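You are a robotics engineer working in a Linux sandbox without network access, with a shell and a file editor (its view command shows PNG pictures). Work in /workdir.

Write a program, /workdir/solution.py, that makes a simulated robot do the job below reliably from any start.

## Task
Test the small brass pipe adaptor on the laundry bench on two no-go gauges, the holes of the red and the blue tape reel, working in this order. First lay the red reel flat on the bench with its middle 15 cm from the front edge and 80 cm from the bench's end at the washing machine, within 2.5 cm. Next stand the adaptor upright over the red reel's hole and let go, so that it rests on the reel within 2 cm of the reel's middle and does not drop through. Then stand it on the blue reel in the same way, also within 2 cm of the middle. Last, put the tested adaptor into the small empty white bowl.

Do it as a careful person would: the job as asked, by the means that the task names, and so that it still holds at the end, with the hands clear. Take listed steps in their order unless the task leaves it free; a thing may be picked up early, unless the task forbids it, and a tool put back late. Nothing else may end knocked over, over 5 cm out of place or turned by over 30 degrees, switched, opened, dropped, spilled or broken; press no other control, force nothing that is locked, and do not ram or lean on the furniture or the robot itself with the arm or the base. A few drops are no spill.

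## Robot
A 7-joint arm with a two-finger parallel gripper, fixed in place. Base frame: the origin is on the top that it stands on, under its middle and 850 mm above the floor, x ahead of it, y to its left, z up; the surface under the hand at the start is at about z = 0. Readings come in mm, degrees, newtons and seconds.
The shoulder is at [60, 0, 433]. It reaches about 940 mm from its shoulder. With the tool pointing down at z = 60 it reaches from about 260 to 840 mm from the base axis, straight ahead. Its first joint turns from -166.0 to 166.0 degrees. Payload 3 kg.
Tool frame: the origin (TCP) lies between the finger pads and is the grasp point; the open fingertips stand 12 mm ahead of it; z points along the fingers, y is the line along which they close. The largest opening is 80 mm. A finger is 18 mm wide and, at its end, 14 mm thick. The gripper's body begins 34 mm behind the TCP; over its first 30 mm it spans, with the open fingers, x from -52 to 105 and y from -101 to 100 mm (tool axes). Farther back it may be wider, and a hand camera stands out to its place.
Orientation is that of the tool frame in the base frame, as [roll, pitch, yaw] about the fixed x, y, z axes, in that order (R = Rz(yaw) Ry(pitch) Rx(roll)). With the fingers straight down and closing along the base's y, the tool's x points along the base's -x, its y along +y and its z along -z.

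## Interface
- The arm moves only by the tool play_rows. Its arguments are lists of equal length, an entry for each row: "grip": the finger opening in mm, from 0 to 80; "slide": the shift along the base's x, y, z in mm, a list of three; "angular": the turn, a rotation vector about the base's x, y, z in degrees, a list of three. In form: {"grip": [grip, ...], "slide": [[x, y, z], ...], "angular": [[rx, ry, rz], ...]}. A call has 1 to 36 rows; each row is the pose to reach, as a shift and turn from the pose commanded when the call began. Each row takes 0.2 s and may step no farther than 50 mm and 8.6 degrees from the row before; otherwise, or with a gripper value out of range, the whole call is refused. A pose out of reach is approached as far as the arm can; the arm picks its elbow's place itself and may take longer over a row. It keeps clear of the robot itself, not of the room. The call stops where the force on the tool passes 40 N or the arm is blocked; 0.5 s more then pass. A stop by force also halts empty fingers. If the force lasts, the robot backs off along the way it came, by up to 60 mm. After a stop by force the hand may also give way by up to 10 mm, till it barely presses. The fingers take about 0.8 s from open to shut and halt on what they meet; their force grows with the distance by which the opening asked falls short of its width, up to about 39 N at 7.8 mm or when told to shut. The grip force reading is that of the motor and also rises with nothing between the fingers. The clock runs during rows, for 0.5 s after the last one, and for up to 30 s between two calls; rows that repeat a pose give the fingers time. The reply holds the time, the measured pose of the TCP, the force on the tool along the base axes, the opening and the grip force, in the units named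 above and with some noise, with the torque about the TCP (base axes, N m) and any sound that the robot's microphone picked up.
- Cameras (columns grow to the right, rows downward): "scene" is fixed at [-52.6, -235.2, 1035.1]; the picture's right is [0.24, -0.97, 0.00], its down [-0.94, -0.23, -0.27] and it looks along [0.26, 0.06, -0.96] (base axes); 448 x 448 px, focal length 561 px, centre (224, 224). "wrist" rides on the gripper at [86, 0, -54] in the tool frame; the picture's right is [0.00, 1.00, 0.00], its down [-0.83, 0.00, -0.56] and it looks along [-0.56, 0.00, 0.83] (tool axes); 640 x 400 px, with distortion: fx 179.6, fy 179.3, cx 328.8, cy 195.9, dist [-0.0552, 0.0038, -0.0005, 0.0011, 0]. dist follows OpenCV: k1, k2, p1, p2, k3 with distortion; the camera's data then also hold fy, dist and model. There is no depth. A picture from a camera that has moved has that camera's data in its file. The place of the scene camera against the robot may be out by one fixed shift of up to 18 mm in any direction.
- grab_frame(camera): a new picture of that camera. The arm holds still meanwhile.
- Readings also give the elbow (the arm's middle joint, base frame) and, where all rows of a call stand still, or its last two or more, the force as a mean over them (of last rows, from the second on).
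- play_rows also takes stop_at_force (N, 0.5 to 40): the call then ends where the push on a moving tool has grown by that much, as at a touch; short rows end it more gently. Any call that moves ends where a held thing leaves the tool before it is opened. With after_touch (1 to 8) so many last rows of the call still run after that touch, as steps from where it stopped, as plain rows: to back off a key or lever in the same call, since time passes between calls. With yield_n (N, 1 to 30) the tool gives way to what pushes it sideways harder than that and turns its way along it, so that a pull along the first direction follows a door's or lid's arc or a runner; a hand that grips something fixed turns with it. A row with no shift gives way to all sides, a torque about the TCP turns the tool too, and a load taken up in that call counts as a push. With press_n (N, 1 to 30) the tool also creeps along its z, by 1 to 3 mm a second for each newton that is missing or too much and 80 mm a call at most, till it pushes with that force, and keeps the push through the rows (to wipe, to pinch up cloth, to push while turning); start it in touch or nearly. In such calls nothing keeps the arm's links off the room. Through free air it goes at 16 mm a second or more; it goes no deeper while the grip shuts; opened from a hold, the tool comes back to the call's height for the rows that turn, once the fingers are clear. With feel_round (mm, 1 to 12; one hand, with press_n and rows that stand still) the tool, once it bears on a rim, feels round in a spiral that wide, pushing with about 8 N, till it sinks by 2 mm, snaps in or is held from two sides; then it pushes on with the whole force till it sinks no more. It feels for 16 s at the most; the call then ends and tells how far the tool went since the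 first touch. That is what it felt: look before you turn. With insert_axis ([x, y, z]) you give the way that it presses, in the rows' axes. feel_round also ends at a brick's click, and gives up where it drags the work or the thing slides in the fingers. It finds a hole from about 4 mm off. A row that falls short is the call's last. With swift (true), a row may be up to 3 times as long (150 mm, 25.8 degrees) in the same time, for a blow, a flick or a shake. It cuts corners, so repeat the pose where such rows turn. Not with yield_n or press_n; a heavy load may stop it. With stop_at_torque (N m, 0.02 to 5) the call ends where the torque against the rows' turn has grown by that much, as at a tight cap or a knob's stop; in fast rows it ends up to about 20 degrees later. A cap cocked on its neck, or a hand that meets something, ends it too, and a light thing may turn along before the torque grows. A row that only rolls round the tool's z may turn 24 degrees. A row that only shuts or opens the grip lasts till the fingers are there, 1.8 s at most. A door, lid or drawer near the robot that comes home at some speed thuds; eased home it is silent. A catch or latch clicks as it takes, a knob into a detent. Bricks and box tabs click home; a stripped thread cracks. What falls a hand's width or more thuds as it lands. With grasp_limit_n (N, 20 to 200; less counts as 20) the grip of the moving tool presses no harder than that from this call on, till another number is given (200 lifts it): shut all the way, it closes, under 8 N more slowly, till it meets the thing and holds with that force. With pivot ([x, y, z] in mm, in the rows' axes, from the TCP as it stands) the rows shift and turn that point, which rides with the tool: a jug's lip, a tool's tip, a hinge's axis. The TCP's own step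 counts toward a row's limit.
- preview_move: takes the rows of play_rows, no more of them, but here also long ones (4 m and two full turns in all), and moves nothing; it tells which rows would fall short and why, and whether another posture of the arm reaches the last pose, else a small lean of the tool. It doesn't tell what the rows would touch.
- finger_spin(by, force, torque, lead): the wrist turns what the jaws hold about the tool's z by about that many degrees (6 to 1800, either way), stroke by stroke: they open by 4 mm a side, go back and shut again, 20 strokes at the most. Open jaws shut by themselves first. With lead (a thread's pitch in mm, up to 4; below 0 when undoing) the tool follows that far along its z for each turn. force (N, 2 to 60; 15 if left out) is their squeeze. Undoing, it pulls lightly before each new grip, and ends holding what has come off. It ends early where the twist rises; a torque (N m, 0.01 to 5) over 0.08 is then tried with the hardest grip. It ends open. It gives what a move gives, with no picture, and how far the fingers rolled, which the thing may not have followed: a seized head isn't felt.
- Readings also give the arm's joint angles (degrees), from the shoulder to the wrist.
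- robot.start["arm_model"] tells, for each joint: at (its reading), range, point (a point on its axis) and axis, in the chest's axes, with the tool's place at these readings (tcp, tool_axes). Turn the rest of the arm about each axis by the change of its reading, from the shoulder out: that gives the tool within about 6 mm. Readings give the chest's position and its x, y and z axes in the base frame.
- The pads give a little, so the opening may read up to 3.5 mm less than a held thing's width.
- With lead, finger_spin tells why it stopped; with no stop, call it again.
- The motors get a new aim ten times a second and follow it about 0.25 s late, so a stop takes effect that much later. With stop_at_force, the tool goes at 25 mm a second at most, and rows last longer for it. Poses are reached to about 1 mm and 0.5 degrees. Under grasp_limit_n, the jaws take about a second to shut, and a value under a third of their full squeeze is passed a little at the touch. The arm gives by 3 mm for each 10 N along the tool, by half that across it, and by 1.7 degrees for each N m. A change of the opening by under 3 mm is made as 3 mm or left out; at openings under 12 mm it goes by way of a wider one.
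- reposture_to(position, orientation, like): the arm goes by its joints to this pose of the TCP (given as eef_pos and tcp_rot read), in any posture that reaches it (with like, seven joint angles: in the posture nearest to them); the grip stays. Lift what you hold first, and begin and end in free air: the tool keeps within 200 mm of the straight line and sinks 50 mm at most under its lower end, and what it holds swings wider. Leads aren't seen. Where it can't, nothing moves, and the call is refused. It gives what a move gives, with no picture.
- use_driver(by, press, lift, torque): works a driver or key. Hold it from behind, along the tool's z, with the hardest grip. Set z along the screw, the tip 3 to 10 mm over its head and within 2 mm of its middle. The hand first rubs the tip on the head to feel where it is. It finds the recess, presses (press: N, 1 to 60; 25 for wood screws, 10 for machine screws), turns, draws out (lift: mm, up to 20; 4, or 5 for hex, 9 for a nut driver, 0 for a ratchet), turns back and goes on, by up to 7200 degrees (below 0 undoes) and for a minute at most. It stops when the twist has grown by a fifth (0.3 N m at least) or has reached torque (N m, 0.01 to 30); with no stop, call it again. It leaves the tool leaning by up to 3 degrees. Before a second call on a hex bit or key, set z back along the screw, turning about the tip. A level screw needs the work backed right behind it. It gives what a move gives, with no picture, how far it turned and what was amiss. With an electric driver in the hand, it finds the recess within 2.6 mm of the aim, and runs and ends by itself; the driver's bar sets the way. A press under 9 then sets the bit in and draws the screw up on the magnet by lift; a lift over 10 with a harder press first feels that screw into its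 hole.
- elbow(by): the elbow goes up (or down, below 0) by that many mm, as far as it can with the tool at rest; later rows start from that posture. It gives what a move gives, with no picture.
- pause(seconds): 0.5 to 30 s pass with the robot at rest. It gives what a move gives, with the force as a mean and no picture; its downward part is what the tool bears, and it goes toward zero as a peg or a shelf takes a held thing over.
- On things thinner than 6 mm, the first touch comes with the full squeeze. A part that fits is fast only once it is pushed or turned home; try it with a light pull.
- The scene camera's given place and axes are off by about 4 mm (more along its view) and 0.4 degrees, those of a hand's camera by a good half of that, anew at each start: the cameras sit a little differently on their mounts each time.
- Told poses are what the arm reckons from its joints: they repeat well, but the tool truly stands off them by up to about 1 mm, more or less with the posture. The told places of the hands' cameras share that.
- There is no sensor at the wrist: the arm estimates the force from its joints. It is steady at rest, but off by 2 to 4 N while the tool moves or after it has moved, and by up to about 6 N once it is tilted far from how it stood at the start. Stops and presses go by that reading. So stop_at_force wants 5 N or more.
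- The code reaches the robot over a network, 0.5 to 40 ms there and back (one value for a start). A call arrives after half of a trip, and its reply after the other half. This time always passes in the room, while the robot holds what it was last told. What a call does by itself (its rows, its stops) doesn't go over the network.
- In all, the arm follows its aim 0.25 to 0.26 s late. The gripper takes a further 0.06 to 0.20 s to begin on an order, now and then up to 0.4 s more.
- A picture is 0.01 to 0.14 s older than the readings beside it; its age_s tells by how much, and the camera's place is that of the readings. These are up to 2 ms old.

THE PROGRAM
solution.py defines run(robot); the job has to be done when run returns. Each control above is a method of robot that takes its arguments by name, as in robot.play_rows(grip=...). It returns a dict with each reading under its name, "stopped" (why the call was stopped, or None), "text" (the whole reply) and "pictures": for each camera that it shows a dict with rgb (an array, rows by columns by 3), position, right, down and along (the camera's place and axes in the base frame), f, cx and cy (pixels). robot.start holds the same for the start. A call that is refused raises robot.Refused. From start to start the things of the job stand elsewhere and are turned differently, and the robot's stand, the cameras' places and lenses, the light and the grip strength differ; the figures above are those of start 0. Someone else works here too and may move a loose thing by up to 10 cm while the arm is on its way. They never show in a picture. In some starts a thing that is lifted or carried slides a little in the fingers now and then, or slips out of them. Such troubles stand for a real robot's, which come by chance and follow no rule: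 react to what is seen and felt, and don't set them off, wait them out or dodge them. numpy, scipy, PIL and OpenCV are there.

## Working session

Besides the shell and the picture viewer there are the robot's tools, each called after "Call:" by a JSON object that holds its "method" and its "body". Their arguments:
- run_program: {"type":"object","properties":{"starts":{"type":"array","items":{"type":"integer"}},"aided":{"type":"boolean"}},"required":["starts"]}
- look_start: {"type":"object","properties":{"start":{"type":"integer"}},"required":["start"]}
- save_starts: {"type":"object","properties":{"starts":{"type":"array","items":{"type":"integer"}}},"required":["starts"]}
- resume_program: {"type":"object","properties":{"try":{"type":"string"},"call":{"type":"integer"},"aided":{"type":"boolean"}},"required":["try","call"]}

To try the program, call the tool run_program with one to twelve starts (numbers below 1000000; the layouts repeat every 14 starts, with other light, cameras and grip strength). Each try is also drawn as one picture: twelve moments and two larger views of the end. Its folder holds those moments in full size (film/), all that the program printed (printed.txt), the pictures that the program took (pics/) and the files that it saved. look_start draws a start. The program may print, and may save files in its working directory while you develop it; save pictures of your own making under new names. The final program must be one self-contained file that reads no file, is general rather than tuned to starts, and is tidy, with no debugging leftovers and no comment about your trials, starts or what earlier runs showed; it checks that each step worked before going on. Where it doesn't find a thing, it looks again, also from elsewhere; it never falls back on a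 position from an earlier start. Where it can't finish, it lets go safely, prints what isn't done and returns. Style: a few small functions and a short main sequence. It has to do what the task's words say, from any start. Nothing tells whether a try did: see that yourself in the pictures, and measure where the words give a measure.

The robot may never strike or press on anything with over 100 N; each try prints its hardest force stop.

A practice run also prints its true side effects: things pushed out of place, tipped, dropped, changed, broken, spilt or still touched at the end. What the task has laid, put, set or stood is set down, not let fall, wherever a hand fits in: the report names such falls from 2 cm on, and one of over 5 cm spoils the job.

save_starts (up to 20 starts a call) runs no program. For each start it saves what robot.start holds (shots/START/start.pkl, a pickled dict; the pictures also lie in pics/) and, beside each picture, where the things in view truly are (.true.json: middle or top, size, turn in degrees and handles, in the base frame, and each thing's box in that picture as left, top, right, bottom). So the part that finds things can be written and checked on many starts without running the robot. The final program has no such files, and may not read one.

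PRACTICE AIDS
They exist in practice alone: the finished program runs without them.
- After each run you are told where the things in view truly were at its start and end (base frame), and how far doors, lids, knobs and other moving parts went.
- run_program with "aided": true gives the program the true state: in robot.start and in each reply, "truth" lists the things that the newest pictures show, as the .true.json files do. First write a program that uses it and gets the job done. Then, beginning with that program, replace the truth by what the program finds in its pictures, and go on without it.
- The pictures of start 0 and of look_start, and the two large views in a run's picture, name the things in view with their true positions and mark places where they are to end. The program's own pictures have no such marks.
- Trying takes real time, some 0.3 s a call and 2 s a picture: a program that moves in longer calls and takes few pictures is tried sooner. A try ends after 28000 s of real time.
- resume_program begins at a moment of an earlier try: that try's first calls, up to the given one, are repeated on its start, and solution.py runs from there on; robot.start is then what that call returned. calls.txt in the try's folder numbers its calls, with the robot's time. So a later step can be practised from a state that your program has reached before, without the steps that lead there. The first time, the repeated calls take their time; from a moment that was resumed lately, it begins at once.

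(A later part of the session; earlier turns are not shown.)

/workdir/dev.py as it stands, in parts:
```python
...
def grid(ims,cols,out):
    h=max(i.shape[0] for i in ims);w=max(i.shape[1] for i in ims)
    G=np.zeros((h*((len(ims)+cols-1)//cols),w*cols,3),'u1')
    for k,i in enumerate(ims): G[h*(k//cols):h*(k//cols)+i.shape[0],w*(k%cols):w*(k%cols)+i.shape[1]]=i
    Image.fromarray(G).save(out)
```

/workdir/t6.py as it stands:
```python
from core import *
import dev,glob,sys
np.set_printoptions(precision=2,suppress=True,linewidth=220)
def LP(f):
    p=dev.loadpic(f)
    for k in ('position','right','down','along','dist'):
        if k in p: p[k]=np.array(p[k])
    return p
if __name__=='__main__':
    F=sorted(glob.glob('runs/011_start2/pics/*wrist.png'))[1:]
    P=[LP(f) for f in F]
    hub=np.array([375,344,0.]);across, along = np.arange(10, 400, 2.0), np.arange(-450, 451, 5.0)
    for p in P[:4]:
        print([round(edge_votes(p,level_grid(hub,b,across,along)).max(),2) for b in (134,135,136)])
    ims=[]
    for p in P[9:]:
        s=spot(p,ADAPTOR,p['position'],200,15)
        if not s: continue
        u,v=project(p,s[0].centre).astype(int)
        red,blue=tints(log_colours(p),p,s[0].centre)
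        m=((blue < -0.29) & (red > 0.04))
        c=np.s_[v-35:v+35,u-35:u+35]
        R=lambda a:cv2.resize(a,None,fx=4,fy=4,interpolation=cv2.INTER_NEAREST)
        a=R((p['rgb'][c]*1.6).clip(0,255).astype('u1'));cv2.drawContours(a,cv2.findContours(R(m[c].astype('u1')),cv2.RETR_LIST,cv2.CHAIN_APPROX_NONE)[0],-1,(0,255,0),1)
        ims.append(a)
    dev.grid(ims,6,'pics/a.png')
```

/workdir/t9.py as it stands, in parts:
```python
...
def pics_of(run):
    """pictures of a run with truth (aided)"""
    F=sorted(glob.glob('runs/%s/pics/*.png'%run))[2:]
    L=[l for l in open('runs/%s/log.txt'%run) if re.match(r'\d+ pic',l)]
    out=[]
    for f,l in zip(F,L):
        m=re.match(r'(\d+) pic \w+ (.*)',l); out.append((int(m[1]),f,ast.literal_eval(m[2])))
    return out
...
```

```bash
cd /workdir; cat -n core.py | sed -n 380,760p
```

```text
   380	        path = np.linspace(self.arm.position, target, 30)
   381	        over_bowl = apart(path, self.places[BOWL]).min() < RIM_RADIUS + 60
   382	        return SHAPES[self.arm.held].hang + (RIM_HEIGHT + 18 if over_bowl else CARRY_GAP)
   383	
   384	    def travel(self, target, heading, tilt):
   385	        """Goes to the target, or to the lowest safe height over it."""
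   386	        arm = self.arm
   387	        by_joints = not arm.held and (abs(heading - arm.heading) > 100 or max(arm.position[2], target[2]) > 290)
   388	        height = 170 if by_joints else self.safe_height(target)
   389	        arm.rise(height)
   390	        (arm.swing if by_joints else arm.glide)(at_height(target, max(target[2], height)), heading, tilt)
   391	
   392	    def crowding(self, name, position, heading, tilt, opening):
   393	        """How near the hand in this pose comes to anything but the named thing."""
   394	        fingers = [(x, side * (opening / 2 + y), z) for x in (-9, 0, 9) for side in (-1, 1)
   395	                   for y, z in ((0, 12), (14, 12), (27, -22))]
   396	        points = position + tool_axes(heading, tilt).apply(HAND + fingers + [(0, 0, 30)])
   397	        own = cv2.dilate(colour_mask(name, *self.cell_tints), NEIGHBOURS) > 0
   398	        things = self.cells[(np.hypot(*self.cell_tints) > 0.24) & ~own & (self.inward(self.cells) > 0)]
   399	        near_things = np.clip(1 - cdist(points[:, :2], things[:, :2]).min(1, initial=99) / 20, 0, 1)
   400	        near_bowl = np.clip(1 - (apart(points, self.places[BOWL]) - RIM_RADIUS) / 30, 0, 1)
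   401	        risk = np.interp(points[:, 2], [35, 45, 90, 110], [1, 0.04, 0.04, 0])
   402	        return risk @ near_things ** 2 + (points[:, 2] < RIM_HEIGHT + 14) @ near_bowl ** 2
   403	
   404	    def free_heading(self, name, position, tilt):
   405	        turns = range(-90, 201, 10) if abs(tilt) < 3 else [180]
   406	        return outward(position) + min(turns, key=lambda turn: 0.003 * abs(turn - 180) + self.crowding(
   407	            name, position, outward(position) + turn, tilt, SHAPES[name].opening))
   408	
   409	    # Looking
   410	
   411	    def snap(self):
   412	        """Takes a picture with the hand's camera; with an empty hand, notes the tints of the bench's cells."""
   413	        pic = self.picture = self.robot.grab_frame(camera="wrist")["pictures"]["wrist"]
   414	        if not self.arm.held:
   415	            now = np.array(tints(sample(pic, self.cells), pic, self.arm.position))
   416	            seen = np.isfinite(now[0]) & (apart(self.cells, pic["position"]) < 1.3 * pic["position"][2])
   417	            self.cell_tints = np.where(seen, now, self.cell_tints)
   418	        return pic
   419	
   420	    def hidden(self, point, position, heading):
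   421	        """Whether the bowl hides part of a thing beside it from the camera of a hand in this pose."""
   422	        bowl, camera = self.places.get(BOWL, point), position + tool_axes(heading, 0).apply(CAMERA)
   423	        crossing = point + (camera - point) * RIM_HEIGHT / camera[2]
   424	        return apart(point, bowl) > 50 and apart(crossing, bowl) < RIM_RADIUS + 22
   425	
   426	    def look(self, point, height=LOOK_HEIGHT, short=35, aside=0):
   427	        """Pictures a point from above and past the bowl, with the hand never deep in over the bench."""
   428	        reach = np.clip(apart(point, SHOULDER) - short, 230 if height <= LOOK_HEIGHT else 330, 840)
   429	        position = at_height(SHOULDER + reach * unit(outward(point) + np.degrees(aside / reach)), height)
   430	        for _ in range(9):
   431	            if self.hidden(point, at_height(position, max(height, LOOK_HEIGHT)), outward(position) + 180):
   432	                position += 10 * unit(bearing_of(point - self.places[BOWL]))
   433	        position += max(self.inward(position) - 330, 0) * unit(self.front)
   434	        self.travel(position, outward(position) + 180, reaching_tilt(position))
   435	        self.arm.glide(at_height(position, max(height, self.safe_height(position))))
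   436	        return self.snap()
   437	
   438	    def measure(self, name, guess):
   439	        """The thing's centre as seen from over a guessed place, or None."""
   440	        if name == ADAPTOR:
   441	            pose = adaptor_pose([self.look(guess, short=15, aside=aside) for aside in (-75, 75)], guess)
   442	            centre, self.adaptor_axis = pose or (None, UP)
   443	            return centre
   444	        low = self.arm.held and name != BOWL
   445	        seen = spot(self.look(guess, 0 if low else LOOK_HEIGHT), name, guess, 160)
   446	        return seen[0].centre if seen else None
   447	
   448	    def guesses(self, name):
   449	        """Where a thing may be: where it was last seen, then what ever wider looks show."""
   450	        def pictures():
   451	            yield self.picture
   452	            yield self.robot.grab_frame(camera="scene")["pictures"]["scene"]
   453	            for shift in (0, -200, 200, -400, 400):
   454	                yield self.look(self.edge - 170 * unit(self.front) + shift * unit(self.front + 90), 260)
   455	
   456	        if name in self.places:
   457	            yield self.places[name]
   458	        for pic in pictures():
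   459	            yield from [s.centre for s in spot(pic, name, self.hub, 600) if -10 < self.inward(s.centre) < 360][:2]
   460	
   461	    def locate(self, name):
   462	        for guess in self.guesses(name):
   463	            centre = self.measure(name, guess)
   464	            if centre is not None and apart(centre, guess) > 30:
   465	                centre = self.measure(name, centre)
   466	            if centre is not None:
   467	                self.places[name] = centre
   468	                return centre
   469	        raise Setback(f"the {name} is nowhere to be seen")
   470	
   471	    def locate_at_rest(self, name):
   472	        """Locates a thing till two looks in a row agree."""
   473	        centre = self.locate(name)
   474	        for _ in range(3):
   475	            self.robot.pause(seconds=1)
   476	            before, centre = centre, self.locate(name)
   477	            if apart(before, centre) < 10:
   478	                return centre
   479	        raise Setback(f"the {name} doesn't stay still")
   480	
   481	    def find_front_edge(self):
   482	        pics, heading = [], outward(self.hub)
   483	        for shift, height in ((0, 300), (-80, 240), (60, 180), (150, 260)):
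   484	            self.arm.swing(self.hub + shift * unit(heading) + height * UP, heading, 0)
   485	            pics.append(self.snap())
   486	            edge = len(pics) > 1 and front_edge(pics, self.hub)
   487	            if edge:
   488	                return edge
   489	        raise Setback("the bench's front edge is nowhere to be seen")
   490	
   491	    def find_goal(self):
   492	        """Looks along the bench for the washing machine and measures out the red reel's place."""
   493	        for side, (depth, height) in product((90, -90), ((260, 390), (290, 360), (200, 390))):
   494	            bearing = self.front + side
   495	            row = [self.edge - depth * unit(self.front) + shift * unit(bearing) for shift in range(-200, 200, 20)]
   496	            position = at_height([p for p in row if 330 < apart(p, SHOULDER) < 670][-1], height)
   497	            self.travel(position, wrist_heading(bearing, position), -10)
   498	            end = washer_end(self.snap(), self.edge - 300 * unit(self.front), bearing)
   499	            if end is not None:
   500	                return self.edge - FROM_FRONT * unit(self.front) + (end - FROM_END) * unit(bearing)
   501	        raise Setback("the bench's end at the washing machine is nowhere to be seen")
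   502	
   503	    # Handling
   504	
   505	    def take(self, name, position, heading, tilt, opening, foot=None):
   506	        """Grasps at a position; given the height of its foot, a last look corrects the thing's place."""
   507	        self.travel(position, heading, tilt)
   508	        self.arm.jaws(opening)
   509	        self.arm.glide(position + 40 * UP)
   510	        if not self.hidden(position, self.arm.position, heading):
   511	            seen = spot(self.snap(), name, self.places[name], 20, foot or 0)
   512	            if not seen:
   513	                raise Setback(f"the {name} has been moved")
   514	            if foot is not None:
   515	                position = at_height(seen[0].centre, position[2])
   516	                self.arm.glide(position + 40 * UP)
   517	        self.arm.lower(position, slack=4)
   518	        self.arm.grasp(name)
   519	
   520	    def pick(self, name):
   521	        """Grasps a standing thing from above; returns the tilt at which it hangs upright."""
   522	        centre, shape = self.places[name], SHAPES[name]
   523	        on_reel = name == ADAPTOR and any(spot(self.picture, reel, centre, 27) for reel in (RED, BLUE))
   524	        foot = REEL_HEIGHT if on_reel else 0
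   525	        tilt = reaching_tilt(centre)
   526	        position = at_height(centre, foot + shape.hang + 0.12 * abs(tilt))
   527	        self.take(name, position, self.free_heading(name, position, tilt), tilt, shape.opening, foot)
   528	        return tilt
   529	
   530	    def set_down(self, point, heading, tilt):
   531	        """Lowers the held thing over the point till it touches down, and lets go."""
   532	        shape = SHAPES[self.arm.held]
   533	        rest = point + shape.hang * UP
   534	        self.travel(rest, heading, tilt)
   535	        self.arm.lower(at_height(rest, 7), slack=rest[2] + 5)
   536	        self.places[self.arm.held] = point + shape.half_height * UP
   537	        self.arm.release(shape.opening)
   538	
   539	    def spots(self, nearest, farthest):
   540	        """Points on the bench's front part, clear of the red reel's place, within these reaches."""
   541	        spots = self.cells[::3, ::3].reshape(-1, 3)
   542	        reach = apart(spots, SHOULDER)
   543	        return spots[(reach > nearest) & (reach < farthest)
   544	                     & (np.abs(self.inward(spots) - 160) < 100) & (apart(spots, self.goal) > 75)]
   545	
   546	    def set_aside(self, tilt):
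   547	        """Sets the held thing down on the nearest free patch of the bench."""
   548	        shape, steep = SHAPES[self.arm.held], tilt > 25
   549	        spots, turn = (self.spots(340, 500), 0) if steep else (self.spots(340, 740), 180)
   550	        best = min(spots, key=lambda p: 0.002 * apart(p, self.arm.position)
   551	                   + self.crowding(self.arm.held, p + shape.hang * UP, outward(p) + turn, tilt, shape.opening))
   552	        if steep:
   553	            self.travel(best, outward(best), 0)
   554	        self.set_down(best, outward(best) + turn, tilt)
   555	
   556	    def stand_up_adaptor(self):
   557	        """Takes a leaning or lying adaptor by one end and tips the hand till it stands.
   558	
   559	        Where the fingers don't fit beside it, it is taken lengthwise and laid in the open instead.
   560	        """
   561	        centre, axis = self.places[ADAPTOR], self.adaptor_axis
   562	        lean = lean_of(axis)
   563	        tilt = -np.clip(lean - 65, 0, 15)
   564	        grips = [(centre + 15 * axis, bearing_of(-axis), tilt, 40, min(lean + tilt, 65))]
   565	        if lean > 70:
   566	            grips += [(centre - 15 * axis, bearing_of(axis), tilt, 40, 65)]
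   567	            grips += [(centre, bearing_of(axis) + side, 0, 50, 0) for side in (-90, 90)]
   568	
   569	        def drawback(grip):
   570	            position, heading, tilt, opening, tip = grip
   571	            beyond_wrist = abs(wrist_heading(heading, centre) - outward(centre) - 45) > 155
   572	            return self.crowding(ADAPTOR, position, heading, tilt, opening) + 99 * beyond_wrist + 1.5 * (tip == 0)
   573	
   574	        position, heading, tilt, opening, tip = min(grips, key=drawback)
   575	        heading = np.clip(wrist_heading(heading, centre), outward(centre) - 110, outward(centre) + 200)
   576	        self.take(ADAPTOR, at_height(position, max(position[2] + 1, 16)), heading, tilt, opening)
   577	        self.set_aside(tip)
   578	        self.locate(ADAPTOR)
   579	
   580	    def pick_adaptor(self):
   581	        for _ in range(3):
   582	            if lean_of(self.adaptor_axis) < 18:
   583	                return self.pick(ADAPTOR)
   584	            self.stand_up_adaptor()
   585	        raise Setback("the adaptor doesn't stand")
   586	
   587	    def reach_into_bowl(self):
   588	        """Goes as deep into the bowl as its rim allows; a far bowl is entered aslant, short of its middle."""
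   589	        middle = self.locate_at_rest(BOWL)
   590	        reach, tilt = apart(middle, SHOULDER), reaching_tilt(middle)
   591	        if reach > 942:
   592	            raise Setback("the bowl is out of reach")
   593	        short, height = (np.interp(reach, [170, 320, 750, 883, 903, 918, 942], values)
   594	                         for values in ([-25, 0, 0, 25, 45, 55, 70], [55, 36, 36, 58, 60, 70, 90]))
   595	        position = at_height(middle - short * unit(outward(middle)), height)
   596	        self.travel(position, outward(middle) + 180, tilt)
   597	        self.arm.lower(position, slack=18)
   598	
   599	    def slide_bowl_clear(self):
   600	        """Pushes the bowl, from inside, as near to where it first stood as leaves room for the red reel."""
   601	        spots = self.spots(190, 880)
   602	        for place in (self.goal, self.places[RED]):
   603	            spots = spots[apart(spots, place) > BOWL_ROOM + 12]
   604	        target = spots[apart(spots, self.first_places.get(BOWL, self.places[BOWL])).argmin()]
   605	        self.arm.jaws(0)
   606	        self.reach_into_bowl()
   607	        way, play = unit(bearing_of(target - self.places[BOWL])), 39
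   608	        self.arm.glide(self.arm.position + (apart(target, self.places[BOWL]) + play) * way, step=5, stop_at_force=15)
   609	        self.arm.glide(self.arm.position - 20 * way)
   610	        self.places[BOWL] = at_height(target, RIM_HEIGHT)
   611	
   612	    def free_hand(self):
   613	        if self.arm.held:
   614	            self.set_aside(0)
   615	        self.arm.rise(LOOK_HEIGHT)
   616	        if self.arm.opening < 50:
   617	            self.arm.jaws(50)
   618	
   619	    # The steps, each with its check
   620	
   621	    def surveyed(self):
   622	        return self.goal is not None and BOWL in self.places
   623	
   624	    def survey(self):
   625	        self.edge, self.front = self.find_front_edge()
   626	        self.goal = self.find_goal()
   627	        if BOWL not in self.places:
   628	            self.locate(BOWL)
   629	
   630	    def reel_laid(self):
   631	        return apart(self.locate(RED), self.goal) < 9
   632	
   633	    def lay_reel(self):
   634	        """Lays the red reel at its place, or first clears away one thing that is in the way."""
   635	        if apart(self.locate_at_rest(BOWL), np.array([self.goal, self.places[RED]])).min() < BOWL_ROOM:
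   636	            return self.slide_bowl_clear()
   637	        pic = self.look(self.goal)
   638	        for name, room in ((BLUE, 58), (ADAPTOR, 48)):
   639	            if spot(pic, name, self.goal, room):
   640	                self.locate(name)
   641	                return self.set_aside(self.pick_adaptor() if name == ADAPTOR else self.pick(name))
   642	        tilt = self.pick(RED)
   643	        self.set_down(self.goal, self.free_heading(RED, self.goal + REEL.hang * UP, tilt), tilt)
   644	
   645	    def stands_on(self, reel):
   646	        centre = self.locate(ADAPTOR)
   647	        seen = spot(self.picture, reel, centre, 30)
   648	        return bool(seen) and apart(centre, seen[0].centre) < 16 and lean_of(self.adaptor_axis) < 18
   649	
   650	    def stand_on(self, reel):
   651	        tilt = self.pick_adaptor()
   652	        middle = at_height(self.locate_at_rest(reel), REEL_HEIGHT)
   653	        self.set_down(middle + self.arm.axes.apply([0, OFF_MIDDLE, 0]), self.arm.heading, tilt)
   654	        self.robot.pause(seconds=1.5)
   655	
   656	    def in_bowl(self):
   657	        middle = self.locate(BOWL)
   658	        return bool(spot(self.picture, ADAPTOR, middle, 52, foot=7))
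   659	
   660	    def put_in_bowl(self):
   661	        self.locate(ADAPTOR)
   662	        self.pick_adaptor()
   663	        self.reach_into_bowl()
   664	        self.arm.release(30)
   665	
   666	    def achieve(self, done, act, *args):
   667	        """Repeats an action till its check holds; tells whether it came to that."""
   668	        for tries_left in range(7, -1, -1):
   669	            try:
   670	                self.free_hand()
   671	                if done(*args):
   672	                    return True
   673	                if tries_left:
   674	                    act(*args)
   675	            except (Setback, self.robot.Refused) as setback:
   676	                print("Setback:", setback)
   677	        return False
   678	
   679	
   680	def run(robot):
   681	    job = Job(robot)
   682	    steps = [("measure out the red reel's place", job.surveyed, job.survey),
   683	             ("lay the red reel there", job.reel_laid, job.lay_reel),
   684	             ("stand the adaptor on the red reel", job.stands_on, job.stand_on, RED),
   685	             ("stand the adaptor on the blue reel", job.stands_on, job.stand_on, BLUE),
   686	             ("put the adaptor into the bowl", job.in_bowl, job.put_in_bowl),
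   687	             ("see that the red reel is still at its place", job.reel_laid, job.lay_reel)]
   688	    while steps and job.achieve(*steps[0][1:]):
   689	        print("Done:", steps.pop(0)[0])
   690	    for words, *_ in steps:
   691	        print("Not done:", words)
```

```bash
cd /workdir; cat show.sh; cat brief.sh; cat scen.py; cat hook.py; ls; ls runs 2>/dev/null | tail -20
```

```text
#!/bin/bash
# show.sh run from to
awk -v a=$2 -v b=$3 '/^[0-9]/{n=$1} n>=a && n<=b' runs/$1/log.txt | sed "s/('thread ta', /(/g; s/'small bow'/W/; s/'brass pip'/A/; s/\.0,/,/g; s/\.0\]/]/g; s/the force on the tool changed.*/touch/; s/play_ //" | cut -c1-230
#!/bin/bash
# brief.sh run from to : only results, touches and the adaptor's truth
./show.sh $1 $2 $3 | python3 -c "
import sys,re
for l in sys.stdin:
    l=l.rstrip()
    m=re.match(r'(\d+) pic.*\(A, (\[.*?\]), (\S+?)\)',l)
    if m: last=m[1]+' A'+m[2]+' tilt '+m[3]; continue
    if re.match(r'\d+ pic',l): last=l.split()[0]+' A unseen'; continue
    if 'measure adaptor' in l: print(last,'est',l.split('=')[1]); continue
    if 'free_heading' in l or 'False' in l: continue
    if l.startswith('   ') or 'touch' in l or 'stopped' in l or 'REFUSED' in l: print(re.sub(r' +',' ',l)[:150])
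"


# ---- development scenarios (staged troubles)
import os
def scenario(kind):
    state = {'n': 0}
    if kind.startswith('bowl'):
        # push the bowl next to a thing or the goal right after the survey
        survey = Job.survey
        def s(self):
            survey(self)
            b = self.locate(BOWL)
            what, d = kind.split('_')[1:]
            p = self.goal if what == 'goal' else self.locate({'a': ADAPTOR, 'blue': BLUE, 'red': RED}[what])
            self.slide_bowl(p + float(d) * unit(bearing_of(b - p)))
            self.free_hand()
            self.places[BOWL] = b
        Job.survey = s
    if kind.startswith('drop'):
        # let the held adaptor fall (tilted by some degrees) on the n-th carry
        _, nth, tilt = kind.split('_')
        pick = Job.pick
        def p(self, name):
            r = pick(self, name)
            if name == ADAPTOR:
                state['n'] += 1
                if state['n'] == int(nth):
                    a = self.arm; h0 = a.heading
                    a.rise(75)
                    rng = np.random.default_rng(int(abs(a.position[0]) * 100))
                    free = [q for q in self.spots(340, 700) if apart(q, self.places[BOWL]) > 150 and min(apart(q, self.places[k]) for k in (RED, BLUE)) > 50]
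                    q = sorted(free, key=lambda q: apart(q, a.position))[rng.integers(12)]
                    a.glide(at_height(q, 80), outward(q) + rng.uniform(-80, 190), 0)
                    a.glide(at_height(q, 70), a.heading, float(tilt))
                    self.robot.play_rows(grip=[40], slide=[[0, 0, 0]], angular=[[0, 0, 0]])
                    a.held = None; a.glide(at_height(q, 90), a.heading, 0); a.held = ADAPTOR
                    self.robot.play_rows(grip=[0], slide=[[0, 0, 0]], angular=[[0, 0, 0]])
            return r
        Job.pick = p
    if kind.startswith('far'):
        survey = Job.survey
        def s(self):
            survey(self)
            b = self.locate_at_rest(BOWL); a = self.arm; u = unit(outward(b)); want = float(kind.split('_')[1])
            a.jaws(0)
            p = at_height(b - 105 * u, 125)
            self.travel(p, outward(b) + 180, 35); a.glide(at_height(p, 48))
            a.glide(at_height(SHOULDER + (want - 76) * u, 48), step=4)
            a.glide(at_height(p, 48)); self.free_hand()
            print('staged bowl reach', apart(self.locate(BOWL), SHOULDER))
        Job.survey = s
    if kind == 'tip':
        stand = Job.stand_on
        def st(self, reel):
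            global OFF_MIDDLE
            OFF_MIDDLE = 9 if reel in state else 2.5
            state[reel] = 1
            stand(self, reel)
        Job.stand_on = st


# ---- development hook
_run = run
def run(robot):
    import traceback
    np.set_printoptions(precision=1, suppress=True, linewidth=200)
    log = open('log.txt', 'w'); truth = {}; n = [0]
    KEYS = {'brass pipe fitting': 'A', 'small bowl': 'W'}
    def note(r):
        reels = 0
        for t in r.get('truth') or []:
            k = KEYS.get(t['name'])
            if 'reel' in t['name']: k = t['name']
            if k: truth[k] = (np.array(t['centre']), t.get('tilt'))
    class P:
        Refused = robot.Refused; start = robot.start
        def __getattr__(s, name):
            def call(**k):
                n[0] += 1
                try: r = getattr(robot, name)(**k)
                except robot.Refused as e:
                    print(n[0], name, 'REFUSED', e, file=log); raise
                note(r)
                if name == 'grab_frame': print(n[0], 'pic', k['camera'], [(t['name'][:9], t['centre'], t.get('tilt')) for t in r.get('truth') or [] if t['name'] in KEYS or 'reel' in t['name']], file=log)
                else: print(n[0], name[:5], 't', r.get('time_s'), r['eef_pos'], r['tcp_rot'], 'w', r['width'], 'F', r['ft_force'], 'q3', r['joint angles'][2], r['stopped'] or '', file=log)
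                log.flush(); return r
            return call
    def wrap(name):
        f = getattr(Job, name)
        def g(s, *a, **k):
            try: r = f(s, *a, **k)
            except Setback as e:
                print('   !', name, e, file=log); raise
            print('   >', name, *[np.round(x, 1) if not isinstance(x, str) and x is not None else x for x in a], '=', r, ('lean %.0f' % lean_of(s.adaptor_axis)) if name == 'measure' and a[0] == ADAPTOR else '', file=log); return r
        setattr(Job, name, g)
    for name in ('measure', 'find_goal', 'find_front_edge', 'slide_bowl_clear', 'stands_on', 'in_bowl', 'reel_laid', 'free_heading', 'set_down', 'take'): wrap(name)
    try: _run(P())
    except Exception: traceback.print_exc()
ana.py
brief.sh
core.py
core_v1.py
core_v2.py
dev.py
goalerr.py
hook.py
lay.py
mot.py
per.py
pics
runs
scen.py
sheet.py
shots
show.sh
solution.py
start0
t1.py
t2.py
t3.py
t4.py
t5.py
t6.py
t7.py
t8.py
t9.py
t_bowl.py
xlib.py
017_start8
018_start0
018_start19
018_start4
018_start8
019_start40
019_start41
019_start42
019_start43
019_start44
019_start45
019_start46
019_start47
019_start48
019_start49
019_start50
019_start51
020_start1
020_start10
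020_start9
```

```bash
cd /workdir; cat runs/020_start10/printed.txt; grep -n "measure bowl" runs/020_start10/log.txt | head -40; ls runs/020_start10/pics | wc -l; cat t9.py; cat t_bowl.py
```

```text
staged bowl reach 929.2097298993008
Done: measure out the red reel's place
Done: lay the red reel there
Done: stand the adaptor on the red reel
Done: stand the adaptor on the blue reel
Setback: the bowl is nowhere to be seen
Setback: the bowl is nowhere to be seen
Setback: the bowl is nowhere to be seen
Setback: the bowl is nowhere to be seen
Setback: the bowl is nowhere to be seen
Setback: the bowl is nowhere to be seen
Setback: the bowl is nowhere to be seen
Setback: the bowl is nowhere to be seen
Not done: put the adaptor into the bowl
Not done: see that the red reel is still at its place
12:   > measure bowl [628.7 702.9  64. ] = [626.7 694.9  64. ] 
16:   > measure bowl [626.7 694.9  64. ] = [626.7 694.9  64. ] 
26:   > measure bowl [626.7 694.9  64. ] = [648.7 718.9  64. ] 
29:   > measure bowl [648.7 718.9  64. ] = [648.7 718.9  64. ] 
36:   > measure bowl [648.7 718.9  64. ] = [648.7 718.9  64. ] 
39:   > measure bowl [648.7 718.9  64. ] = [648.7 718.9  64. ] 
213:   > measure bowl [648.7 718.9  64. ] = None 
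219:   > measure bowl [650.6 728.3  64. ] = None 
238:   > measure bowl [ 70.6 128.3  64. ] = None 
243:   > measure bowl [648.7 718.9  64. ] = None 
249:   > measure bowl [650.6 728.3  64. ] = None 
270:   > measure bowl [648.7 718.9  64. ] = None 
275:   > measure bowl [650.6 728.3  64. ] = None 
295:   > measure bowl [648.7 718.9  64. ] = None 
300:   > measure bowl [650.6 728.3  64. ] = None 
320:   > measure bowl [648.7 718.9  64. ] = None 
325:   > measure bowl [650.6 728.3  64. ] = None 
345:   > measure bowl [648.7 718.9  64. ] = None 
350:   > measure bowl [650.6 728.3  64. ] = None 
370:   > measure bowl [648.7 718.9  64. ] = None 
375:   > measure bowl [650.6 728.3  64. ] = None 
395:   > measure bowl [648.7 718.9  64. ] = None 
400:   > measure bowl [650.6 728.3  64. ] = None 
210
from t6 import *
import re,ast
def pics_of(run):
    """pictures of a run with truth (aided)"""
    F=sorted(glob.glob('runs/%s/pics/*.png'%run))[2:]
    L=[l for l in open('runs/%s/log.txt'%run) if re.match(r'\d+ pic',l)]
    out=[]
    for f,l in zip(F,L):
        m=re.match(r'(\d+) pic \w+ (.*)',l); out.append((int(m[1]),f,ast.literal_eval(m[2])))
    return out
def crop(p,c,mask=None,h=45,k=4):
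    u,v=project(p,np.array(c,float)).astype(int)
    pad=lambda a:cv2.copyMakeBorder(a,h,h,h,h,cv2.BORDER_CONSTANT)
    s=np.s_[max(v,0):max(v,0)+2*h,max(u,0):max(u,0)+2*h]
    R=lambda a:cv2.resize(a,(2*h*k,2*h*k),interpolation=cv2.INTER_NEAREST)
    a=R(pad(p['rgb'])[s]).copy()
    if mask is not None: cv2.drawContours(a,cv2.findContours(R(pad(mask.astype('u1'))[s]),cv2.RETR_LIST,cv2.CHAIN_APPROX_NONE)[0],-1,(0,255,0),1)
    return a
if __name__=='__main__':
    P={n:(f,T) for n,f,T in pics_of('014_start19')}
    ims=[]
    for n in (35,37,41):
        p=LP(P[n][0]); c=np.array([491,538,17.])
        red,blue=tints(log_colours(p),p,c)
        ims.append(crop(p,c,(blue < -0.29) & (red > 0.04)))
        print(n,[(round(s.misfit,1),s.centre) for s in spot(p,ADAPTOR,c,100)])
        u,v=project(p,c).astype(int)
        print(blue[v-12:v+13:3,u-12:u+13:3]);print(red[v-12:v+13:3,u-12:u+13:3])
    dev.grid(ims,3,'pics/a.png')

def run(robot):
    job = Job(robot); job.survey()
    b = job.locate_at_rest(BOWL)
    d = apart(b, job.first_places[BOWL])
    print('bowl', b.round(), 'first', job.first_places[BOWL].round(), round(d))
    if d > 45:
        job.slide_bowl_clear(); job.free_hand(); print('pushed to', job.locate(BOWL).round())
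```

```bash
cd /workdir; ./show.sh 020_start10 120 150; cat t6.py; cat dev.py | head -60
```

```text
120 pic wrist [([429, 432, 8], 0), (A, [428, 349, 27], 18), ([432, 347, 8], 0), (W, [652, 719, 33], 0)]
121 t 157.9 [422, 351.6, 42.2] [-179.9, 0.2, 139.7] w 40.1 F [0.3, -0.6, 1.1] q3 -0.8 
122 t 158.8 [421.9, 351.6, 42] [-179.9, 0.2, 139.7] w 19.9 F [0.4, -0.3, 1.2] q3 -0.7 
   > take adaptor [422.2 351.6  42.7] -40.2 -0.0 40 = None 
123 t 160.1 [422, 351.6, 77.1] [-179.9, 0.2, 139.7] w 19.9 F [-0.1, 0.3, 0.7] q3 -1.1 
124 t 162.8 [403.5, 346.3, 77.5] [179.8, -4.8, -153.2] w 19.9 F [0.1, -0.8, -0.1] q3 13.6 
125 t 165.5 [384.5, 342.3, 77.8] [-179.8, -9.3, -85.7] w 19.9 F [1.1, 0, 0.3] q3 17.9 
126 t 168.2 [365.1, 337.2, 78.1] [-179.9, -13.8, -18.2] w 19.9 F [-0.2, 0, 0.1] q3 14.0 
127 t 170.9 [346.7, 331.9, 77.7] [179.8, -18.5, 49.4] w 19.9 F [1, 0.6, -1.8] q3 15.4 
128 t 174.9 [346.3, 332.4, 39.2] [179.9, -18.5, 49.4] w 19.9 F [-1.1, -0.4, 0.3] q3 17.6 stopped in row 17: touch
129 t 176.1 [346.3, 332.4, 39.2] [179.9, -18.5, 49.4] w 50.0 F [-0.9, -0.1, 0.6] q3 17.6 
130 t 177.4 [346.8, 332.5, 69.6] [179.9, -18.5, 49.4] w 50.0 F [-1.1, -1, -0.7] q3 16.2 
131 t 178.5 [347, 332.3, 125.5] [179.9, -18.5, 49.4] w 50.0 F [-0.2, -0.7, -1] q3 9.6 
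   > set_down [346.6 332.3   0. ] 229.2 18.5 = None 
132 t 180.3 [389.1, 267, 124.8] [180, 0, 38.8] w 50.0 F [-0.4, -1.2, 1.2] q3 -34.0 
133 pic wrist [([429, 432, 8], 0), (A, [350, 337, 17], 0), ([428, 344, 8], 0), (W, [652, 719, 33], 0)]
134 t 182.0 [275.9, 364.1, 125.1] [179.9, -0.2, 59.4] w 50.0 F [0.4, -0.2, 0.8] q3 -30.6 
135 pic wrist [([429, 432, 8], 0), (A, [350, 337, 17], 0), ([428, 344, 8], 0), (W, [652, 719, 33], 0)]
   > measure adaptor [346.6 332.3  17. ] = [347.4 336.5  16.1] lean 2
   > free_heading adaptor [347.4 336.5  35.5] 0.0 = 219.49766386203416 
136 t 183.5 [348.6, 336.3, 125.2] [-179.9, -0.1, 39.2] w 50.0 F [0, -0.4, 0.5] q3 -25.3 
137 t 184.2 [348.3, 336.4, 125.2] [-179.9, -0.1, 39.3] w 50.0 F [0, -0.4, 0.5] q3 -25.3 
138 t 185.3 [347.8, 336.5, 75.7] [-179.9, -0.1, 39.3] w 50.0 F [0.2, 0.1, 1.6] q3 -21.8 
139 pic wrist [([429, 432, 8], 0), (A, [350, 337, 17], 0), ([428, 344, 8], 0), (W, [652, 719, 33], 0)]
140 t 186.3 [348.6, 336.9, 75.7] [-179.9, -0.1, 39.3] w 50.0 F [0.3, 0.1, 1.8] q3 -21.8 
141 t 188.6 [348.2, 336.9, 35.4] [-179.9, -0.1, 39.3] w 50.0 F [-0.1, -0.2, 1] q3 -19.2 
142 t 189.7 [348.2, 336.9, 35.4] [-179.9, -0.1, 39.3] w 19.9 F [-0.3, -0.2, 1.1] q3 -19.2 
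   > take adaptor [347.4 336.5  35.5] 219.5 0.0 50 0 = None 
143 t 190.8 [348.3, 336.9, 77.5] [-179.9, 0, 39.3] w 19.9 F [0.6, 0, -0.5] q3 -22.4 
144 t 191.9 [403.8, 322.5, 77.6] [-180, 0, 43] w 19.9 F [0.3, 0.6, -0.1] q3 -22.8 
145 pic wrist [([429, 432, 8], 0), (A, [405, 322, 59], 0), ([428, 344, 8], 0), (W, [652, 719, 33], 0)]
   > measure blue reel [429.3 346.6   7.5] = [425.8 343.8   7.5] 
146 pause t 193.4 [403.8, 322.6, 77.5] [-180, 0, 43] w 19.9 F [0.2, 0.8, -0.2] q3 -22.8 
147 t 194.3 [400.8, 319.7, 77.4] [-180, 0, 43] w 19.9 F [0.7, 0.8, 0.5] q3 -22.6 
148 pic wrist [([429, 432, 8], 0), (A, [402, 320, 59], 0), ([428, 344, 8], 0), (W, [652, 719, 33], 0)]
   > measure blue reel [425.8 343.8   7.5] = [425.8 343.7   7.5] 
149 t 195.3 [423.5, 331.9, 76.7] [-179.9, -0.5, 43] w 19.9 F [-1.8, -0.7, 0.4] q3 -11.3 
150 t 198.6 [426.1, 334, 50.3] [-179.9, -0.5, 43] w 19.9 F [-0.2, -0.8, 1.8] q3 -16.3 stopped in row 14: touch
from core import *
import dev,glob,sys
np.set_printoptions(precision=2,suppress=True,linewidth=220)
def LP(f):
    p=dev.loadpic(f)
    for k in ('position','right','down','along','dist'):
        if k in p: p[k]=np.array(p[k])
    return p
if __name__=='__main__':
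    F=sorted(glob.glob('runs/011_start2/pics/*wrist.png'))[1:]
    P=[LP(f) for f in F]
    hub=np.array([375,344,0.]);across, along = np.arange(10, 400, 2.0), np.arange(-450, 451, 5.0)
    for p in P[:4]:
        print([round(edge_votes(p,level_grid(hub,b,across,along)).max(),2) for b in (134,135,136)])
    ims=[]
    for p in P[9:]:
        s=spot(p,ADAPTOR,p['position'],200,15)
        if not s: continue
        u,v=project(p,s[0].centre).astype(int)
        red,blue=tints(log_colours(p),p,s[0].centre)
        m=((blue < -0.29) & (red > 0.04))
        c=np.s_[v-35:v+35,u-35:u+35]
        R=lambda a:cv2.resize(a,None,fx=4,fy=4,interpolation=cv2.INTER_NEAREST)
        a=R((p['rgb'][c]*1.6).clip(0,255).astype('u1'));cv2.drawContours(a,cv2.findContours(R(m[c].astype('u1')),cv2.RETR_LIST,cv2.CHAIN_APPROX_NONE)[0],-1,(0,255,0),1)
        ims.append(a)
    dev.grid(ims,6,'pics/a.png')
import json,pickle,numpy as np,cv2
def load(s):
    d=pickle.load(open(f'shots/{s}/start.pkl','rb'))
    th=json.load(open(f'shots/{s}/pics/000_scene.true.json'))['things']+json.load(open(f'shots/{s}/pics/000_wrist.true.json'))['things']
    return d,th
def bench(th):
    b=[t for t in th if t['name']=='laundry bench'][0]
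    a=np.radians(b['yaw']);R=np.array([[np.cos(a),-np.sin(a)],[np.sin(a),np.cos(a)]])
    return np.array(b['top'][:2]),R
def project(pic,P):
    d=P-np.array(pic['position'])
    z=d@np.array(pic['along']);zz=np.maximum(z,1e-3)
    x=d@np.array(pic['right'])/zz;y=d@np.array(pic['down'])/zz
    ok=z>1
    if 'dist' in pic:
        k1,k2,p1,p2,k3=pic['dist'];r2=x*x+y*y;ok&=r2<9
        g=1+k1*r2+k2*r2**2+k3*r2**3
        x,y=x*g+2*p1*x*y+p2*(r2+2*x*x),y*g+p1*(r2+2*y*y)+2*p2*x*y
    u=pic['f']*x+pic['cx'];v=pic.get('fy',pic['f'])*y+pic['cy']
    return np.where(ok,u,-1e4),np.where(ok,v,-1e4)
def ortho(pic,c,R,xr=(-1000,1300),yr=(-600,500),res=2,z=0):
    X,Y=np.meshgrid(np.arange(xr[0],xr[1],res),np.arange(yr[1],yr[0],-res))
    P=np.stack([X,Y],-1)@R.T+c
    P=np.concatenate([P,np.full(X.shape+(1,),z)],-1)
    u,v=project(pic,P)
    return cv2.remap(pic['rgb'],(u-.5).astype('f4'),(v-.5).astype('f4'),cv2.INTER_LINEAR)
from PIL import Image,ImageDraw
import glob
def loadpic(f):
    p=json.load(open(f[:-4]+'.json'));p['rgb']=np.array(Image.open(f).convert('RGB'));return p
def grid(ims,cols,out):
    h=max(i.shape[0] for i in ims);w=max(i.shape[1] for i in ims)
    G=np.zeros((h*((len(ims)+cols-1)//cols),w*cols,3),'u1')
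    for k,i in enumerate(ims): G[h*(k//cols):h*(k//cols)+i.shape[0],w*(k%cols):w*(k%cols)+i.shape[1]]=i
    Image.fromarray(G).save(out)
```

```bash
cd /workdir; ./show.sh 020_start10 195 240; cat > t10.py <<'E'
from t9 import *
P={n:(f,T) for n,f,T in pics_of('020_start10')}
print([n for n in P if n<42 or 205<n<240])
ims=[LP(P[n][0])['rgb'] for n in (39,213)]
dev.grid(ims,2,'pics/a.png')
E
python3 t10.py
```

```text
195 t 234.9 [306.7, 412.9, 122.8] [179.6, -1.7, 70.7] w 50.0 F [-0.5, -0.4, 0] q3 -13.8 
196 pic wrist [([429, 432, 8], 0), (A, [427, 334, 32], 0), ([428, 344, 8], 0), (W, [652, 719, 33], 0)]
   > measure bowl [650.6 728.3  64. ] = None 
197 t 235.8 [306, 413.1, 125.5] [-179.9, -2, 70.7] w 50.0 F [-0.1, -0.2, 1] q3 -13.4 
198 t 236.6 [310.9, 402, 138.8] [179.9, -2.4, 68.1] w 50.0 F [0.2, -0.2, 0] q3 -14.5 
199 t 237.5 [319.5, 382.7, 164.7] [179.8, -3.3, 68.3] w 50.0 F [0.2, 0.1, 0.6] q3 -15.0 
200 pic wrist [([429, 432, 8], 0), (A, [427, 334, 32], 0), ([428, 344, 8], 0), (W, [652, 719, 33], 0)]
201 t 238.3 [325.6, 384.4, 166.6] [179.6, -3.7, 67.3] w 50.0 F [0.7, 0.1, 0] q3 -15.5 
202 t 239.0 [332.6, 387.3, 169.8] [179.8, -4.4, 67.3] w 50.0 F [-0.6, -0.5, 0] q3 -15.1 
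203 pic wrist [([429, 432, 8], 0), (A, [427, 334, 32], 0), ([428, 344, 8], 0), (W, [652, 719, 33], 0)]
204 t 240.6 [293.3, 295.2, 228.5] [179.8, -2.2, 55.5] w 50.0 F [0.5, 1.4, 0.2] q3 -25.9 
205 t 241.5 [276.9, 258, 252.4] [-179.8, -2.8, 55.6] w 50.0 F [1.3, -0.4, 0.2] q3 -42.0 
206 pic wrist [([429, 432, 8], 0), (A, [427, 334, 32], 0), ([428, 344, 8], 0), (W, [652, 719, 33], 0)]
207 t 242.3 [292.4, 268.9, 253.3] [179.9, -4, 54.8] w 50.0 F [-1, -1.2, -0.5] q3 -41.5 
208 t 243.0 [300.8, 274.8, 254.1] [179.8, -4.5, 54.8] w 50.0 F [-0.4, -1.8, 0.6] q3 -37.5 
209 pic wrist [([429, 432, 8], 0), (A, [427, 334, 32], 0), ([428, 344, 8], 0), (W, [652, 719, 33], 0)]
210 t 244.1 [274.5, 278.2, 253.7] [180, -3.7, 56.6] w 50.0 F [0.1, -0.4, -0.4] q3 -39.1 
211 t 245.2 [223.3, 286.4, 259.7] [180, -3.7, 56.6] w 50.0 F [0.3, 1.2, 0.4] q3 -54.7 
212 pic wrist [([429, 432, 8], 0), (A, [427, 334, 32], 0), ([428, 344, 8], 0), (W, [652, 719, 33], 0)]
   ! in_bowl the bowl is nowhere to be seen
213 t 247.6 [386.4, 446.5, 198.9] [-180, -13.3, 54.2] w 50.0 F [-0.3, -1.8, 0.3] q3 -13.3 
214 t 248.3 [392.5, 452.3, 194.8] [179.8, -13.8, 54.2] w 50.0 F [0.1, -1, 0.7] q3 -13.3 
215 pic wrist [([429, 432, 8], 0), (A, [427, 334, 32], 0), ([428, 344, 8], 0), (W, [652, 719, 33], 0)]
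   > measure bowl [648.7 718.9  64. ] = None 
216 pic scene [([429, 432, 8], 0), (A, [427, 334, 32], 0), ([428, 344, 8], 0), (W, [652, 719, 33], 0)]
217 t 249.4 [409.9, 470.8, 186.9] [-179.9, -15.3, 53.7] w 50.0 F [-1.1, -0.8, 0.2] q3 -13.1 
218 t 250.1 [416.7, 476.4, 183.6] [180, -15.8, 53.7] w 50.0 F [-0.7, -0.4, 1.1] q3 -13.1 
219 pic wrist [([429, 432, 8], 0), (A, [427, 334, 32], 0), ([428, 344, 8], 0), (W, [652, 719, 33], 0)]
   > measure bowl [650.6 728.3  64. ] = None 
220 t 251.0 [407.1, 453.4, 193.5] [-179.8, -14.5, 52.8] w 50.0 F [-0.6, 1.1, 0.2] q3 -13.6 
221 t 253.0 [353.5, 322.8, 260.3] [-179.7, -14.6, 52.8] w 50.0 F [-0.7, 0.3, 0.9] q3 -32.6 
222 pic wrist [([429, 432, 8], 0), (A, [427, 334, 32], 0), ([428, 344, 8], 0), (W, [652, 719, 33], 0)]
223 t 254.2 [379.7, 350, 259.4] [179.8, -11.9, 52] w 50.0 F [-0.8, -1.8, -0.1] q3 -20.1 
224 t 254.9 [385.4, 355.7, 258.4] [179.8, -12.4, 52.1] w 50.0 F [-0.1, 0.1, 0] q3 -19.9 
225 pic wrist [([429, 432, 8], 0), (A, [427, 334, 32], 0), ([428, 344, 8], 0), (W, [652, 719, 33], 0)]
226 t 256.1 [341.4, 314.1, 256.6] [-179.7, -8.5, 50.6] w 50.0 F [0.4, 0.1, 0.2] q3 -24.1 
227 t 257.6 [274.9, 250.8, 260] [179.8, -8.4, 50.7] w 50.0 F [-0.2, -0.5, 0.1] q3 -67.9 
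228 pic wrist [([429, 432, 8], 0), (A, [427, 334, 32], 0), ([428, 344, 8], 0), (W, [652, 719, 33], 0)]
229 t 259.2 [359.8, 316.8, 258.9] [179.7, -9.4, 49.2] w 50.0 F [-0.6, -1, -0.7] q3 -25.7 
230 t 259.9 [366.8, 322.1, 257.5] [179.7, -9.9, 49.2] w 50.0 F [-0.7, -1.4, 0.6] q3 -25.4 
231 pic wrist [([429, 432, 8], 0), (A, [427, 334, 32], 0), ([428, 344, 8], 0), (W, [652, 719, 33], 0)]
232 t 261.1 [309.1, 307.2, 256.2] [-180, -6.7, 53.4] w 50.0 F [1.6, 0.4, 1.2] q3 -29.4 
233 t 262.4 [223.9, 286.6, 260.5] [-180, -6.7, 53.4] w 50.0 F [-0.8, -0.1, 0.4] q3 -64.9 
234 pic wrist [([429, 432, 8], 0), (A, [427, 334, 32], 0), ([428, 344, 8], 0), (W, [652, 719, 33], 0)]
   ! in_bowl the bowl is nowhere to be seen
235 t 265.1 [413.8, 474.1, 188.9] [-179.7, -16, 51.8] w 50.0 F [-0.5, -1.5, 1.1] q3 -13.2 
236 t 265.8 [419.7, 478.6, 186] [-179.8, -16.5, 51.8] w 50.0 F [0.5, -1.5, 0.7] q3 -13.3 
237 pic wrist [([429, 432, 8], 0), (A, [427, 334, 32], 0), ([428, 344, 8], 0), (W, [652, 719, 33], 0)]
   > measure bowl [648.7 718.9  64. ] = None 
238 pic scene [([429, 432, 8], 0), (A, [427, 334, 32], 0), ([428, 344, 8], 0), (W, [652, 719, 33], 0)]
239 t 266.7 [431.2, 490.4, 180.2] [180, -18, 51.8] w 50.0 F [0.1, -1.6, 0.8] q3 -13.4 
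240 t 267.4 [436.9, 495.8, 177] [179.9, -18.5, 51.9] w 50.0 F [-1, -0.7, 0.5] q3 -13.4 
[2, 4, 6, 9, 12, 21, 23, 25, 27, 29, 31, 35, 206, 209, 212, 215, 216, 219, 222, 225, 228, 231, 234, 237, 238]Traceback (most recent call last):
  File "/workdir/t10.py", line 4, in <module>
    ims=[LP(P[n][0])['rgb'] for n in (39,213)]
            ~^^^
KeyError: 39
```

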